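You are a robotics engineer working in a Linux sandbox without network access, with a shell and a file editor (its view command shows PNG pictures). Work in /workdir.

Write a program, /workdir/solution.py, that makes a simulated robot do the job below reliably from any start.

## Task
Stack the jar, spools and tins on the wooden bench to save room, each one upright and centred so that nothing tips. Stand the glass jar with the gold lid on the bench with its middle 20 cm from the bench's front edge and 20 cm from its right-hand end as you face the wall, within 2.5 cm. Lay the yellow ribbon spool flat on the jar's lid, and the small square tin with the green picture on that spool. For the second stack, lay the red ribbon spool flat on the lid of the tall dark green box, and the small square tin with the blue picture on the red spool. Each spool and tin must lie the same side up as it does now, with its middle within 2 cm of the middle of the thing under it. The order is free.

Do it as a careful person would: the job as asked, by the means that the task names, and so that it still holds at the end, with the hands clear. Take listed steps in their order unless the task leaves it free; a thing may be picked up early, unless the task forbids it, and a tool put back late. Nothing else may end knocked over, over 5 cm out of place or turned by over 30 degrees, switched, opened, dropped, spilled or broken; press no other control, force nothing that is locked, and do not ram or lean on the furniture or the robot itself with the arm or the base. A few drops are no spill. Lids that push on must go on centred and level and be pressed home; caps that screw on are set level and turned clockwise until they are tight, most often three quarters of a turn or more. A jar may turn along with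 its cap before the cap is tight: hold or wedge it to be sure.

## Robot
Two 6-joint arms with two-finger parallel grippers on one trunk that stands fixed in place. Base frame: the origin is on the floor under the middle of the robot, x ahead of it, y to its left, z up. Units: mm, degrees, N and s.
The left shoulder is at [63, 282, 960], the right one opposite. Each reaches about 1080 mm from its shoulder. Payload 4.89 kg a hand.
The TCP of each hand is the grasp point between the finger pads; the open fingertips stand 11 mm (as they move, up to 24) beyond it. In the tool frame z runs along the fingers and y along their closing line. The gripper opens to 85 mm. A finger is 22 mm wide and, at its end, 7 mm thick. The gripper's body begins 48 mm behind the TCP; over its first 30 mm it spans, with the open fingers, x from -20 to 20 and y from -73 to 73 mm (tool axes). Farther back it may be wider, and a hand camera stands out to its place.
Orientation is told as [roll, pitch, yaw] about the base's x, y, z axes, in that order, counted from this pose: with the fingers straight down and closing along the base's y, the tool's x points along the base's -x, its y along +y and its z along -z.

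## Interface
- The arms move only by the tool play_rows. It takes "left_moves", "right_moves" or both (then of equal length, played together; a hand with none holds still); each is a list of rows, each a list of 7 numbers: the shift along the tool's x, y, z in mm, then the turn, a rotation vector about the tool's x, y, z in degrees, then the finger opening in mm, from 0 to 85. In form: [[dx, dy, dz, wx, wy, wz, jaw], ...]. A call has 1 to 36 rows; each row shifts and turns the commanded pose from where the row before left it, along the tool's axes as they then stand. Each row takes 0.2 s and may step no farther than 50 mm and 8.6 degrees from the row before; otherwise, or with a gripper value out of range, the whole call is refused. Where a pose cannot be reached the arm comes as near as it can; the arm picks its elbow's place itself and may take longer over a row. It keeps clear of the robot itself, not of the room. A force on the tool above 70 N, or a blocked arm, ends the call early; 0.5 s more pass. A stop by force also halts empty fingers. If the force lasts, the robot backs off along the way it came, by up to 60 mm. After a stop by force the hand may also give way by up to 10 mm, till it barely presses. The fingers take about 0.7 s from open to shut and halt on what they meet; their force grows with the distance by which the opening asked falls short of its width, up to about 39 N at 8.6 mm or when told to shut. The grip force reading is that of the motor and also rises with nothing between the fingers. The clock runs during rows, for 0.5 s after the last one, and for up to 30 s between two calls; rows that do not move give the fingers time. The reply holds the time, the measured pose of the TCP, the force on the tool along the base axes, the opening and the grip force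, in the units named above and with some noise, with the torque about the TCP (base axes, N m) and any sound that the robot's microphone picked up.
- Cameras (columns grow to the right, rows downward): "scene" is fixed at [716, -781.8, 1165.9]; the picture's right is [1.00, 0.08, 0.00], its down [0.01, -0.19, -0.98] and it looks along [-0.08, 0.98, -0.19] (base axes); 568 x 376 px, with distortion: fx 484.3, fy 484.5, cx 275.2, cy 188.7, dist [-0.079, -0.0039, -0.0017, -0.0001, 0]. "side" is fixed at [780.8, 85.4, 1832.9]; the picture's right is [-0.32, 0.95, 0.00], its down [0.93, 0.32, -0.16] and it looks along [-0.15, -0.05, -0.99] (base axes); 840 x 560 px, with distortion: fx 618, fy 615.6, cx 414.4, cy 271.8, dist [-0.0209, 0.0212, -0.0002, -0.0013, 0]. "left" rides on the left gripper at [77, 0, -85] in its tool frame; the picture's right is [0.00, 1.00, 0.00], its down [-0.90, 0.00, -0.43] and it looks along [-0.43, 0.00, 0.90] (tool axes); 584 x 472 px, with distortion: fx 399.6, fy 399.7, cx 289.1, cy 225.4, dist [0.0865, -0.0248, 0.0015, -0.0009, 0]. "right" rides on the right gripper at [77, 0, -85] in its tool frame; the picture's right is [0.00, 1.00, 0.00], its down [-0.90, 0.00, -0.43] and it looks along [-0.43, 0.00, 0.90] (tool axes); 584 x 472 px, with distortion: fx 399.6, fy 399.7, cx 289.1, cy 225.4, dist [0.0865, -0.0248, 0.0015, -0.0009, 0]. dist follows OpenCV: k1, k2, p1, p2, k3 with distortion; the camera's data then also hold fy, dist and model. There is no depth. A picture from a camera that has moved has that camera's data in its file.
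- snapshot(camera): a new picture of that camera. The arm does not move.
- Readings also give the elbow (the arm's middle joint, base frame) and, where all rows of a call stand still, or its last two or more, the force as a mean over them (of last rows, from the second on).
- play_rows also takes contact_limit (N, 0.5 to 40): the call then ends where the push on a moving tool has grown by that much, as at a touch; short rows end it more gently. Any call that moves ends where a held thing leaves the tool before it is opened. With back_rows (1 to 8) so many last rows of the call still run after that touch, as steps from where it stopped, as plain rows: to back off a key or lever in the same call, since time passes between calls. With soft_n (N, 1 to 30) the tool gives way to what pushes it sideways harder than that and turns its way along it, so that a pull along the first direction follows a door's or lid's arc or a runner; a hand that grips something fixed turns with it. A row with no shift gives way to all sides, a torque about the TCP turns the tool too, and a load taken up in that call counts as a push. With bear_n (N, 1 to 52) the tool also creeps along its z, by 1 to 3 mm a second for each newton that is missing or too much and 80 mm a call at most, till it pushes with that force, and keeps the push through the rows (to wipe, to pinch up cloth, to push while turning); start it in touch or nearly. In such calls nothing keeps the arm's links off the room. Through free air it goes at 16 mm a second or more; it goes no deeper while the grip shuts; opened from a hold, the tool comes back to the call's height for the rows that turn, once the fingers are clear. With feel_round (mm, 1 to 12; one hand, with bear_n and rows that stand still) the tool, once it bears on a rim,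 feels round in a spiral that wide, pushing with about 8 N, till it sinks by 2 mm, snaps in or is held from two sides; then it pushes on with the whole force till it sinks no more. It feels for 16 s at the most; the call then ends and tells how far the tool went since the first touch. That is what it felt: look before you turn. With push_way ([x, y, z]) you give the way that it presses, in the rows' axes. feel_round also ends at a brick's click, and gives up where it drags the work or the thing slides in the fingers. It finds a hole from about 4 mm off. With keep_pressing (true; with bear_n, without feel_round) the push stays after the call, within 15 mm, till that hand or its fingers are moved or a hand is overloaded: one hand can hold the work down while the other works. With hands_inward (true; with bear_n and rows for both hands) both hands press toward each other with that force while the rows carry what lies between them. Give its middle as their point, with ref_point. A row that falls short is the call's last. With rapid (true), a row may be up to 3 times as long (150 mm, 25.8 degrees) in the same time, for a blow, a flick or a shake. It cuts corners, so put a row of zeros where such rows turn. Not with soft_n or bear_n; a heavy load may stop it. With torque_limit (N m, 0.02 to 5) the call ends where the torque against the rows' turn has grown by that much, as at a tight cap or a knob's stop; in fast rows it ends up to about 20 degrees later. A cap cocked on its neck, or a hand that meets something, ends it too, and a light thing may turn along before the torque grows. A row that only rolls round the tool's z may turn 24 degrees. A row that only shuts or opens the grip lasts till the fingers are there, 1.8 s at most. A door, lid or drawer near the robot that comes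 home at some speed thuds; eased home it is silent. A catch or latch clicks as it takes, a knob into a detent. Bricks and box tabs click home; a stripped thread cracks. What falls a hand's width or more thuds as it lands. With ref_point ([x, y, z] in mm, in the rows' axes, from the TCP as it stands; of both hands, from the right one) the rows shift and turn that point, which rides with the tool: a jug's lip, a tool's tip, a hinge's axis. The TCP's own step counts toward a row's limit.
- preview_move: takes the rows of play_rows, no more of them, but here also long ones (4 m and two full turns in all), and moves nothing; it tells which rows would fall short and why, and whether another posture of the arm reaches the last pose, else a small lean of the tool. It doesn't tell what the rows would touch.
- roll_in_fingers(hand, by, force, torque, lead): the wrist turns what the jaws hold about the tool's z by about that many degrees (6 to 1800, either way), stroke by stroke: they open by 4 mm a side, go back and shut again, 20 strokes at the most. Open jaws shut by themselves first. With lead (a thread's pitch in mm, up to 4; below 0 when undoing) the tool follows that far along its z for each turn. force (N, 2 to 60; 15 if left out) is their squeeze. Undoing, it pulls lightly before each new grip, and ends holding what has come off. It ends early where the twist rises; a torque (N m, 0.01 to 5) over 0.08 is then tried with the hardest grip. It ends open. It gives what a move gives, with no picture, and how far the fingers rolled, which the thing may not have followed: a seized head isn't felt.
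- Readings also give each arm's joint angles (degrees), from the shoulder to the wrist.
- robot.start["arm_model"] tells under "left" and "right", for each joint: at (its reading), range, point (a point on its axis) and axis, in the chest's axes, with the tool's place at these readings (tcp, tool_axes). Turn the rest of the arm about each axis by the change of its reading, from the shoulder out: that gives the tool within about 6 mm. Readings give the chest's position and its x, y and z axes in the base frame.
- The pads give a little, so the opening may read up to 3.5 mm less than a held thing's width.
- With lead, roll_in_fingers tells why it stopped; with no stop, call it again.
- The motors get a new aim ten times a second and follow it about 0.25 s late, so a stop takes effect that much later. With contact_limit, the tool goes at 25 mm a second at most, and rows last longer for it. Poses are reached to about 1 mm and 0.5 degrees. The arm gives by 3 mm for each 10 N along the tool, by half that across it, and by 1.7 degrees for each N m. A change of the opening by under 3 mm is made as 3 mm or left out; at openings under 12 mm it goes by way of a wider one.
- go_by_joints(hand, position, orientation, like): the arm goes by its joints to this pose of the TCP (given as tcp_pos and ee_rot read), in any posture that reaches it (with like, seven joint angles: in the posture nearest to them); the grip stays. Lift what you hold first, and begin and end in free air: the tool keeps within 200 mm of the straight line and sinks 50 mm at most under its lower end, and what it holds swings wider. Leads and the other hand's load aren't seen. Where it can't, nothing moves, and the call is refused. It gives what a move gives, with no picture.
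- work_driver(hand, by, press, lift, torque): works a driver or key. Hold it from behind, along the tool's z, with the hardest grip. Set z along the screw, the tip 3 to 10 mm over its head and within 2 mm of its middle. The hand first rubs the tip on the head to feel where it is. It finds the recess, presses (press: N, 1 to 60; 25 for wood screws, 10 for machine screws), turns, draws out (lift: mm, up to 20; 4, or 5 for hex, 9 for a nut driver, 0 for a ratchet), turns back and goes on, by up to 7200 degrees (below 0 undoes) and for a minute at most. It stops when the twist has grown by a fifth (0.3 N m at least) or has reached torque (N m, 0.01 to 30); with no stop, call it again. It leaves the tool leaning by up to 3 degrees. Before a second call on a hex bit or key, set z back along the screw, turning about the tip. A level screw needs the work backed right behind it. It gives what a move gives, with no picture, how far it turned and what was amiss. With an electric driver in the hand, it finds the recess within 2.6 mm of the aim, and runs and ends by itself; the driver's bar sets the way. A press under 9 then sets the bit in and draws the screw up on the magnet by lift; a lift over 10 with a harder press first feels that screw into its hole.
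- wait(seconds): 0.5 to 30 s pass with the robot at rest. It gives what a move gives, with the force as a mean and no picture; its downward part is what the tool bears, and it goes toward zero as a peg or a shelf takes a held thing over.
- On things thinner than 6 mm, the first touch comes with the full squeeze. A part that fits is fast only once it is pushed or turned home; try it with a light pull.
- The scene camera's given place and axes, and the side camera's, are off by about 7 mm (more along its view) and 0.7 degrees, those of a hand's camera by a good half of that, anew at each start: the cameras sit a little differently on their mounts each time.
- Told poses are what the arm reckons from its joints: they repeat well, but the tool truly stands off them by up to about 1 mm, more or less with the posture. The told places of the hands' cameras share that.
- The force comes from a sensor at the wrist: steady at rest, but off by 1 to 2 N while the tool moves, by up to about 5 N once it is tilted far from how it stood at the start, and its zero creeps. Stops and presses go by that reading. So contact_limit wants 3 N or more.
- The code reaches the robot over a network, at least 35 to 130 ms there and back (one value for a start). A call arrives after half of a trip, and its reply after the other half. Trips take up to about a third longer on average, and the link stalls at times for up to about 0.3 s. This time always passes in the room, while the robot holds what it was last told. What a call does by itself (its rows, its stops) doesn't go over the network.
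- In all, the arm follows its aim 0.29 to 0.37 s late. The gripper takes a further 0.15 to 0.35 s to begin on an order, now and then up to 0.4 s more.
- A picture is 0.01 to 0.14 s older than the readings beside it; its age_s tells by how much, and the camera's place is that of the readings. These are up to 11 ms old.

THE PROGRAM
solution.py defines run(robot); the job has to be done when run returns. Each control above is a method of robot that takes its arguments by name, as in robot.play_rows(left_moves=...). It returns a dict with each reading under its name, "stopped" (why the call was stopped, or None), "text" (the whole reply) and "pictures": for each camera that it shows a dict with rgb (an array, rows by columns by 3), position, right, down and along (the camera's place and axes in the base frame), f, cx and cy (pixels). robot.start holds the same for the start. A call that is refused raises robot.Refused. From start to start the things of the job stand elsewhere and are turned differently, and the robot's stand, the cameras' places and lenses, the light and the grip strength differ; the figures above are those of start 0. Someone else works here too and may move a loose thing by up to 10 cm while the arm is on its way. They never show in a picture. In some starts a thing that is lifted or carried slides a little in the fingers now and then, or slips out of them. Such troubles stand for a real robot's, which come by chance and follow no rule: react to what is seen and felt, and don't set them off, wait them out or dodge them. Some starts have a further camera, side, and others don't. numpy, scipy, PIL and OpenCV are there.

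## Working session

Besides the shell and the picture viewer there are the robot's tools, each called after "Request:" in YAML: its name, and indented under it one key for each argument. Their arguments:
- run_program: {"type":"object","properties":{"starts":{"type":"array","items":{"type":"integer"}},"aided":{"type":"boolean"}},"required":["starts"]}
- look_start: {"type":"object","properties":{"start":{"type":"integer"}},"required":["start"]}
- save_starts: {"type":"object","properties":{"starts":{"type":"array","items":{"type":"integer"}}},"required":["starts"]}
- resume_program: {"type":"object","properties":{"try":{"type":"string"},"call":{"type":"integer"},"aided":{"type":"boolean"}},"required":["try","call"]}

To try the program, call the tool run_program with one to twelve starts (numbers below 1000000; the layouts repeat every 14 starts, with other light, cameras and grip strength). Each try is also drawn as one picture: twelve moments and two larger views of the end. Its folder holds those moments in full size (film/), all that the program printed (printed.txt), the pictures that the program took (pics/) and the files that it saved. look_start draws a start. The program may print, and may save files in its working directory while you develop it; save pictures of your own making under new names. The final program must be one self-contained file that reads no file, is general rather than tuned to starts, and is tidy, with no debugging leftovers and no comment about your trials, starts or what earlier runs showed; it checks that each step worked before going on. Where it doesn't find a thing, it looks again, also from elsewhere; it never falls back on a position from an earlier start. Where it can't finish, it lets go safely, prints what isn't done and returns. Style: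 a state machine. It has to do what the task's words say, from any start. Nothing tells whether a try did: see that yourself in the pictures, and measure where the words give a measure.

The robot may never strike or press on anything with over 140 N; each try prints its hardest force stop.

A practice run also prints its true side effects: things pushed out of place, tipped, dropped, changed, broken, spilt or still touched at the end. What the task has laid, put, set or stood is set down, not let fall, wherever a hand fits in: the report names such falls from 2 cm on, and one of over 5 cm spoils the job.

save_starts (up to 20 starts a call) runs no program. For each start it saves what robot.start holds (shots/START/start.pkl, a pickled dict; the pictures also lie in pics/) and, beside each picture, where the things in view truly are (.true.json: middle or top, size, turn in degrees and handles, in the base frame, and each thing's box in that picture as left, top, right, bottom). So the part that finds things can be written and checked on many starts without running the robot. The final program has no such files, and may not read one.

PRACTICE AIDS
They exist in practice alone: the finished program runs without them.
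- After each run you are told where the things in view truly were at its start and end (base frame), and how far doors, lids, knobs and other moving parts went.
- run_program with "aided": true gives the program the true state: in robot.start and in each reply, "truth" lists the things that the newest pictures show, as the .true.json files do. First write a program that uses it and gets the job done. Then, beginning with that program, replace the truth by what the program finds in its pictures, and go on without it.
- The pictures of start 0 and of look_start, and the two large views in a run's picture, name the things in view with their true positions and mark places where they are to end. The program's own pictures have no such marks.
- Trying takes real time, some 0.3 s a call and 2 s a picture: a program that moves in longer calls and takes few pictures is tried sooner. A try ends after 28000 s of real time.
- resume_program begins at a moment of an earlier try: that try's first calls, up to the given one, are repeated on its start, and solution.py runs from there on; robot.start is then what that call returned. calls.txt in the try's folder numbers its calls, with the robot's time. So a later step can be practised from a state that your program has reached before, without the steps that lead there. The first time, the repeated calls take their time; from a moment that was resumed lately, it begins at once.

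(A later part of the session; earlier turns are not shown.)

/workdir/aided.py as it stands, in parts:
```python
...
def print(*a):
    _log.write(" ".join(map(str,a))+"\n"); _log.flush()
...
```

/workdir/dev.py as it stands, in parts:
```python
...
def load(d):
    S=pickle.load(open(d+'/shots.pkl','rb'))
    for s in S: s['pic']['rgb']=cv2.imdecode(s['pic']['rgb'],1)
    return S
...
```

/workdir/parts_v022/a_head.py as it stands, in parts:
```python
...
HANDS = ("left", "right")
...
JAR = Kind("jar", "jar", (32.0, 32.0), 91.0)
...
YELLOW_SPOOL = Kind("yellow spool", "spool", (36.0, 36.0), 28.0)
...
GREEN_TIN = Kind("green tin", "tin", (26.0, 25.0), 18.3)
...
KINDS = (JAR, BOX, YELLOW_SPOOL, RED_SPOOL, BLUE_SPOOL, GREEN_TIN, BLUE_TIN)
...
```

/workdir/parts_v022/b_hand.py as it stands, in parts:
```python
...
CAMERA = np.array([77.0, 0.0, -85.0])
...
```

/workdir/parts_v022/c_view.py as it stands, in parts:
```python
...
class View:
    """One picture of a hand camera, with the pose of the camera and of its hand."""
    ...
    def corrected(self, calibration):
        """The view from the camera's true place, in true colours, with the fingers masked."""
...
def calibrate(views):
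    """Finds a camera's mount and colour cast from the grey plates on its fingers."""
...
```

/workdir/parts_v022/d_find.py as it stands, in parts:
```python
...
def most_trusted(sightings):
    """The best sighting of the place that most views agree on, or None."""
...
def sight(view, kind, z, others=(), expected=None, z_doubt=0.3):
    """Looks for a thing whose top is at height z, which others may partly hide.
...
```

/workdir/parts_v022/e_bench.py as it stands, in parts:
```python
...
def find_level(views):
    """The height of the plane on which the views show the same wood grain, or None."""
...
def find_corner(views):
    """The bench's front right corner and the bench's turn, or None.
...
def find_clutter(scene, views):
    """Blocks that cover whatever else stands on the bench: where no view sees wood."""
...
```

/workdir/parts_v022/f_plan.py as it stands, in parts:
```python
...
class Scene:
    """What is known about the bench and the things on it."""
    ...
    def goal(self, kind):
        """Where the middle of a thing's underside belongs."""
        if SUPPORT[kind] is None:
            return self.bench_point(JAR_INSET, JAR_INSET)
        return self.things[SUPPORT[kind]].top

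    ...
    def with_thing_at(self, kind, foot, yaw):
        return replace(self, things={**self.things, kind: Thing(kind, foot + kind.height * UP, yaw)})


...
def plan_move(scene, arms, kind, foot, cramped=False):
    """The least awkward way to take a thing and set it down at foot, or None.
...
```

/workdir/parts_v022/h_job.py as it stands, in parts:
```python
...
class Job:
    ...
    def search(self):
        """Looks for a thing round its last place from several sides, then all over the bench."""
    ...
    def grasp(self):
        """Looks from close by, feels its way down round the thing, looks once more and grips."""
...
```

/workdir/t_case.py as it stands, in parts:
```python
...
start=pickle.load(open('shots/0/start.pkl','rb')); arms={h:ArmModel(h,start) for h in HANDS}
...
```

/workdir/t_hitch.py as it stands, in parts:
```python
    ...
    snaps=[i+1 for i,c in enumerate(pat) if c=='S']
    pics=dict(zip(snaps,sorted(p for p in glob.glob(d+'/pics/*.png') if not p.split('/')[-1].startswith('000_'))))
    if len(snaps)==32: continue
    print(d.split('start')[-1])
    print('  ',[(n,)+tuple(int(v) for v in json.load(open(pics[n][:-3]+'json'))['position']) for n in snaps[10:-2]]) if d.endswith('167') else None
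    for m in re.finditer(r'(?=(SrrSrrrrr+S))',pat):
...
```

View /workdir/view/b.png

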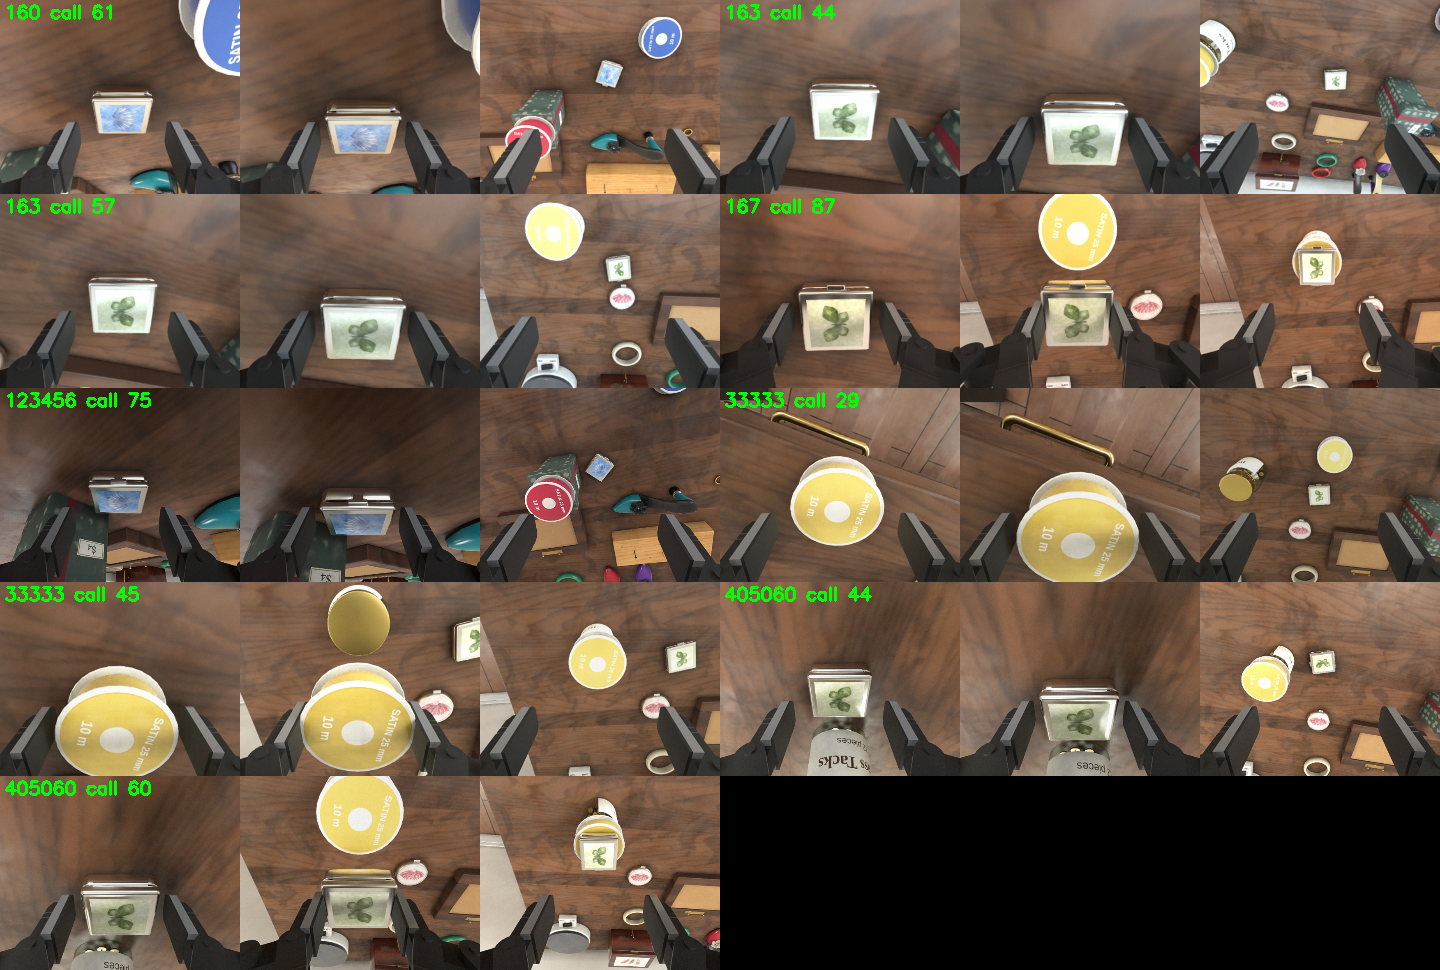

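```bash
cd /workdir && cat > t_hitch2.py <<'E'
import glob,re,json,numpy as np,cv2
rows=[]
for n in (164,165,167,168,169):
    d=f'/workdir/runs/023_start{n}'
    pat=''.join('S' if l.split()[3]=='snapshot' else 'r' for l in open(d+'/calls.txt'))
    snaps=[i+1 for i,c in enumerate(pat) if c=='S']
    pics=sorted(p for p in glob.glob(d+'/pics/*.png') if not p.split('/')[-1].startswith('000_'))
    m=re.search('SrSrSrS',pat[20:]); i=snaps.index(m.start()+21)
    t=np.hstack([cv2.resize(cv2.imread(pics[k]),(240,194)) for k in range(i,i+5)])
    cv2.putText(t,str(n),(4,18),0,0.6,(0,255,0),2); rows.append(t)
cv2.imwrite('/workdir/view/a.png',np.vstack(rows))
E
python3 t_hitch2.py; cat > t_48207.py <<'E'
from t_case import *
import glob,json
d=sys.argv[1]
pics=sorted(p for p in glob.glob(d+'/pics/*.png') if not p.split('/')[-1].startswith('000_'))[:6]
M=np.array([[0,1,0],[-0.9026,0,-0.4305],[-0.4305,0,0.9026]])
raw={h:[] for h in HANDS}
for p in pics:
    j=json.load(open(p[:-3]+'json')); j['rgb']=cv2.imread(p)[...,::-1]
    A=np.array([j[k] for k in ('right','down','along')]); T=A.T@M
    raw[p.split('_')[-1][:-4]].append(View(j,np.array(j['position'])-T@CAMERA,T,85.3))
m={h:calibrate(raw[h]) for h in HANDS}
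V={h:[v.corrected(m[h]) for v in raw[h]] for h in HANDS}; allv=V['left']+V['right']
sc=Scene(); sc.level=find_level(allv); sc.corner,sc.bench_yaw=find_corner(V['right'][1:])
for k in KINDS:
    sc.things[k]=most_trusted([s for s in (sight(v,k,sc.level+k.height,list(sc.things.values())) for v in allv) if s]).thing
sc.clutter=find_clutter(sc,allv)
sc=sc.with_thing_at(JAR,sc.goal(JAR),0); sc=sc.with_thing_at(YELLOW_SPOOL,sc.goal(YELLOW_SPOOL),0)
print(sc.level,sc.goal(JAR),sc.things[GREEN_TIN].top,sc.things[GREEN_TIN].yaw)
for cl in (sc.clutter,[]):
  for cramped in (False,True):
    mv=plan_move(replace(sc,clutter=cl),arms,GREEN_TIN,sc.goal(GREEN_TIN),cramped)
    print(len(cl),cramped,mv and (mv.hand,round(mv.grasp.yaw),mv.grasp.tilt,round(mv.askew),round(mv.cost),mv.opening))
E
python3 t_48207.py runs/024_start48207; python3 t_48207.py runs/024_start90515
```

```text
847.7784887247456 [ 815.84003013 -279.82736856  847.77848872] [ 825.4951848  -174.16867874  866.23193227] 196.85866497891365
22 False ('right', 17, -8, -180, 25, 66)
22 True ('right', 17, -8, -180, 22, 59)
0 False ('right', 17, -8, -180, 25, 66)
0 True ('right', 17, -8, -180, 22, 59)
850.0536465234234 [ 820.06146763 -278.71481906  850.05364652] [ 824.7915115  -175.29766245  868.52528201] 196.99063920825841
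40 False ('right', -73, 8, -270, 39, 68)
40 True ('right', -73, 8, -270, 39, 61)
0 False ('right', -73, 8, -270, 39, 68)
0 True ('right', -73, 8, -270, 39, 61)
```

View /workdir/view/a.png

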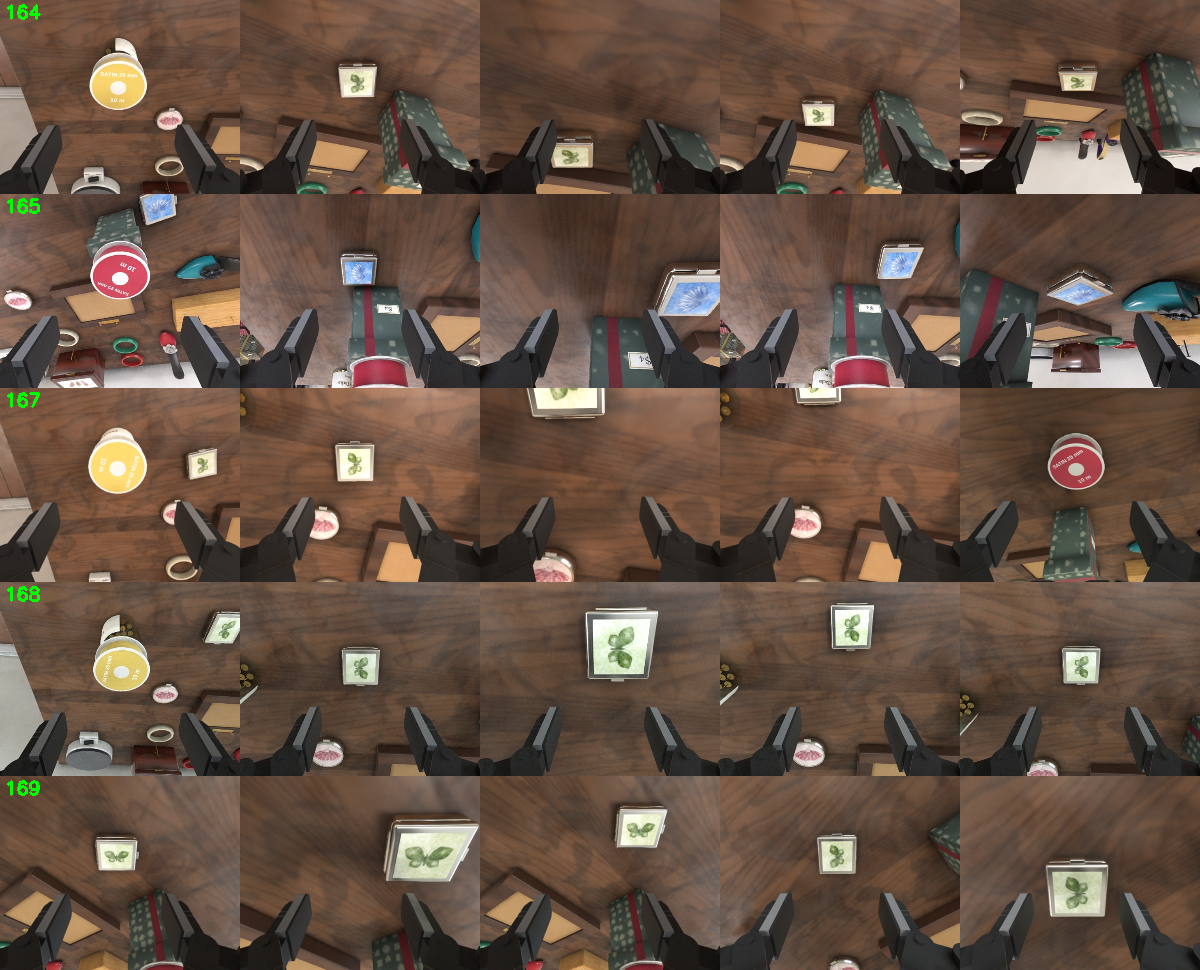

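```bash
cd /workdir && python3 - <<'E'
import glob,cv2,numpy as np
p=sorted(x for x in glob.glob('runs/024_start48207/pics/*.png') if not x.split('/')[-1].startswith('000_'))
cv2.imwrite('view/a.png',np.hstack([cv2.resize(cv2.imread(p[k]),(240,194)) for k in range(15,20)]))
E
md5sum solution.py runs/023_start158/solution.py runs/024_start999998/solution.py; grep -c "dev logging" solution.py
```

```text
3b189987e77f3a468a78471deb090ea6  solution.py
3b189987e77f3a468a78471deb090ea6  runs/023_start158/solution.py
3b189987e77f3a468a78471deb090ea6  runs/024_start999998/solution.py
0
```

View /workdir/view/a.png

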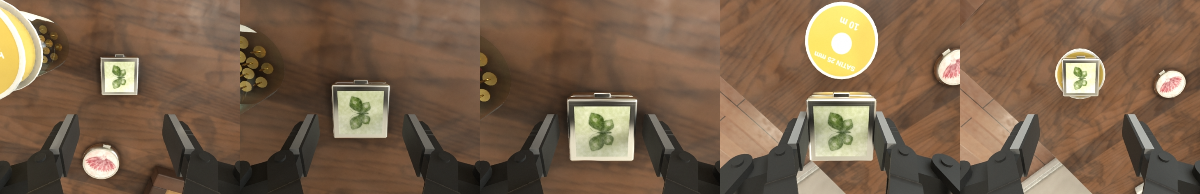

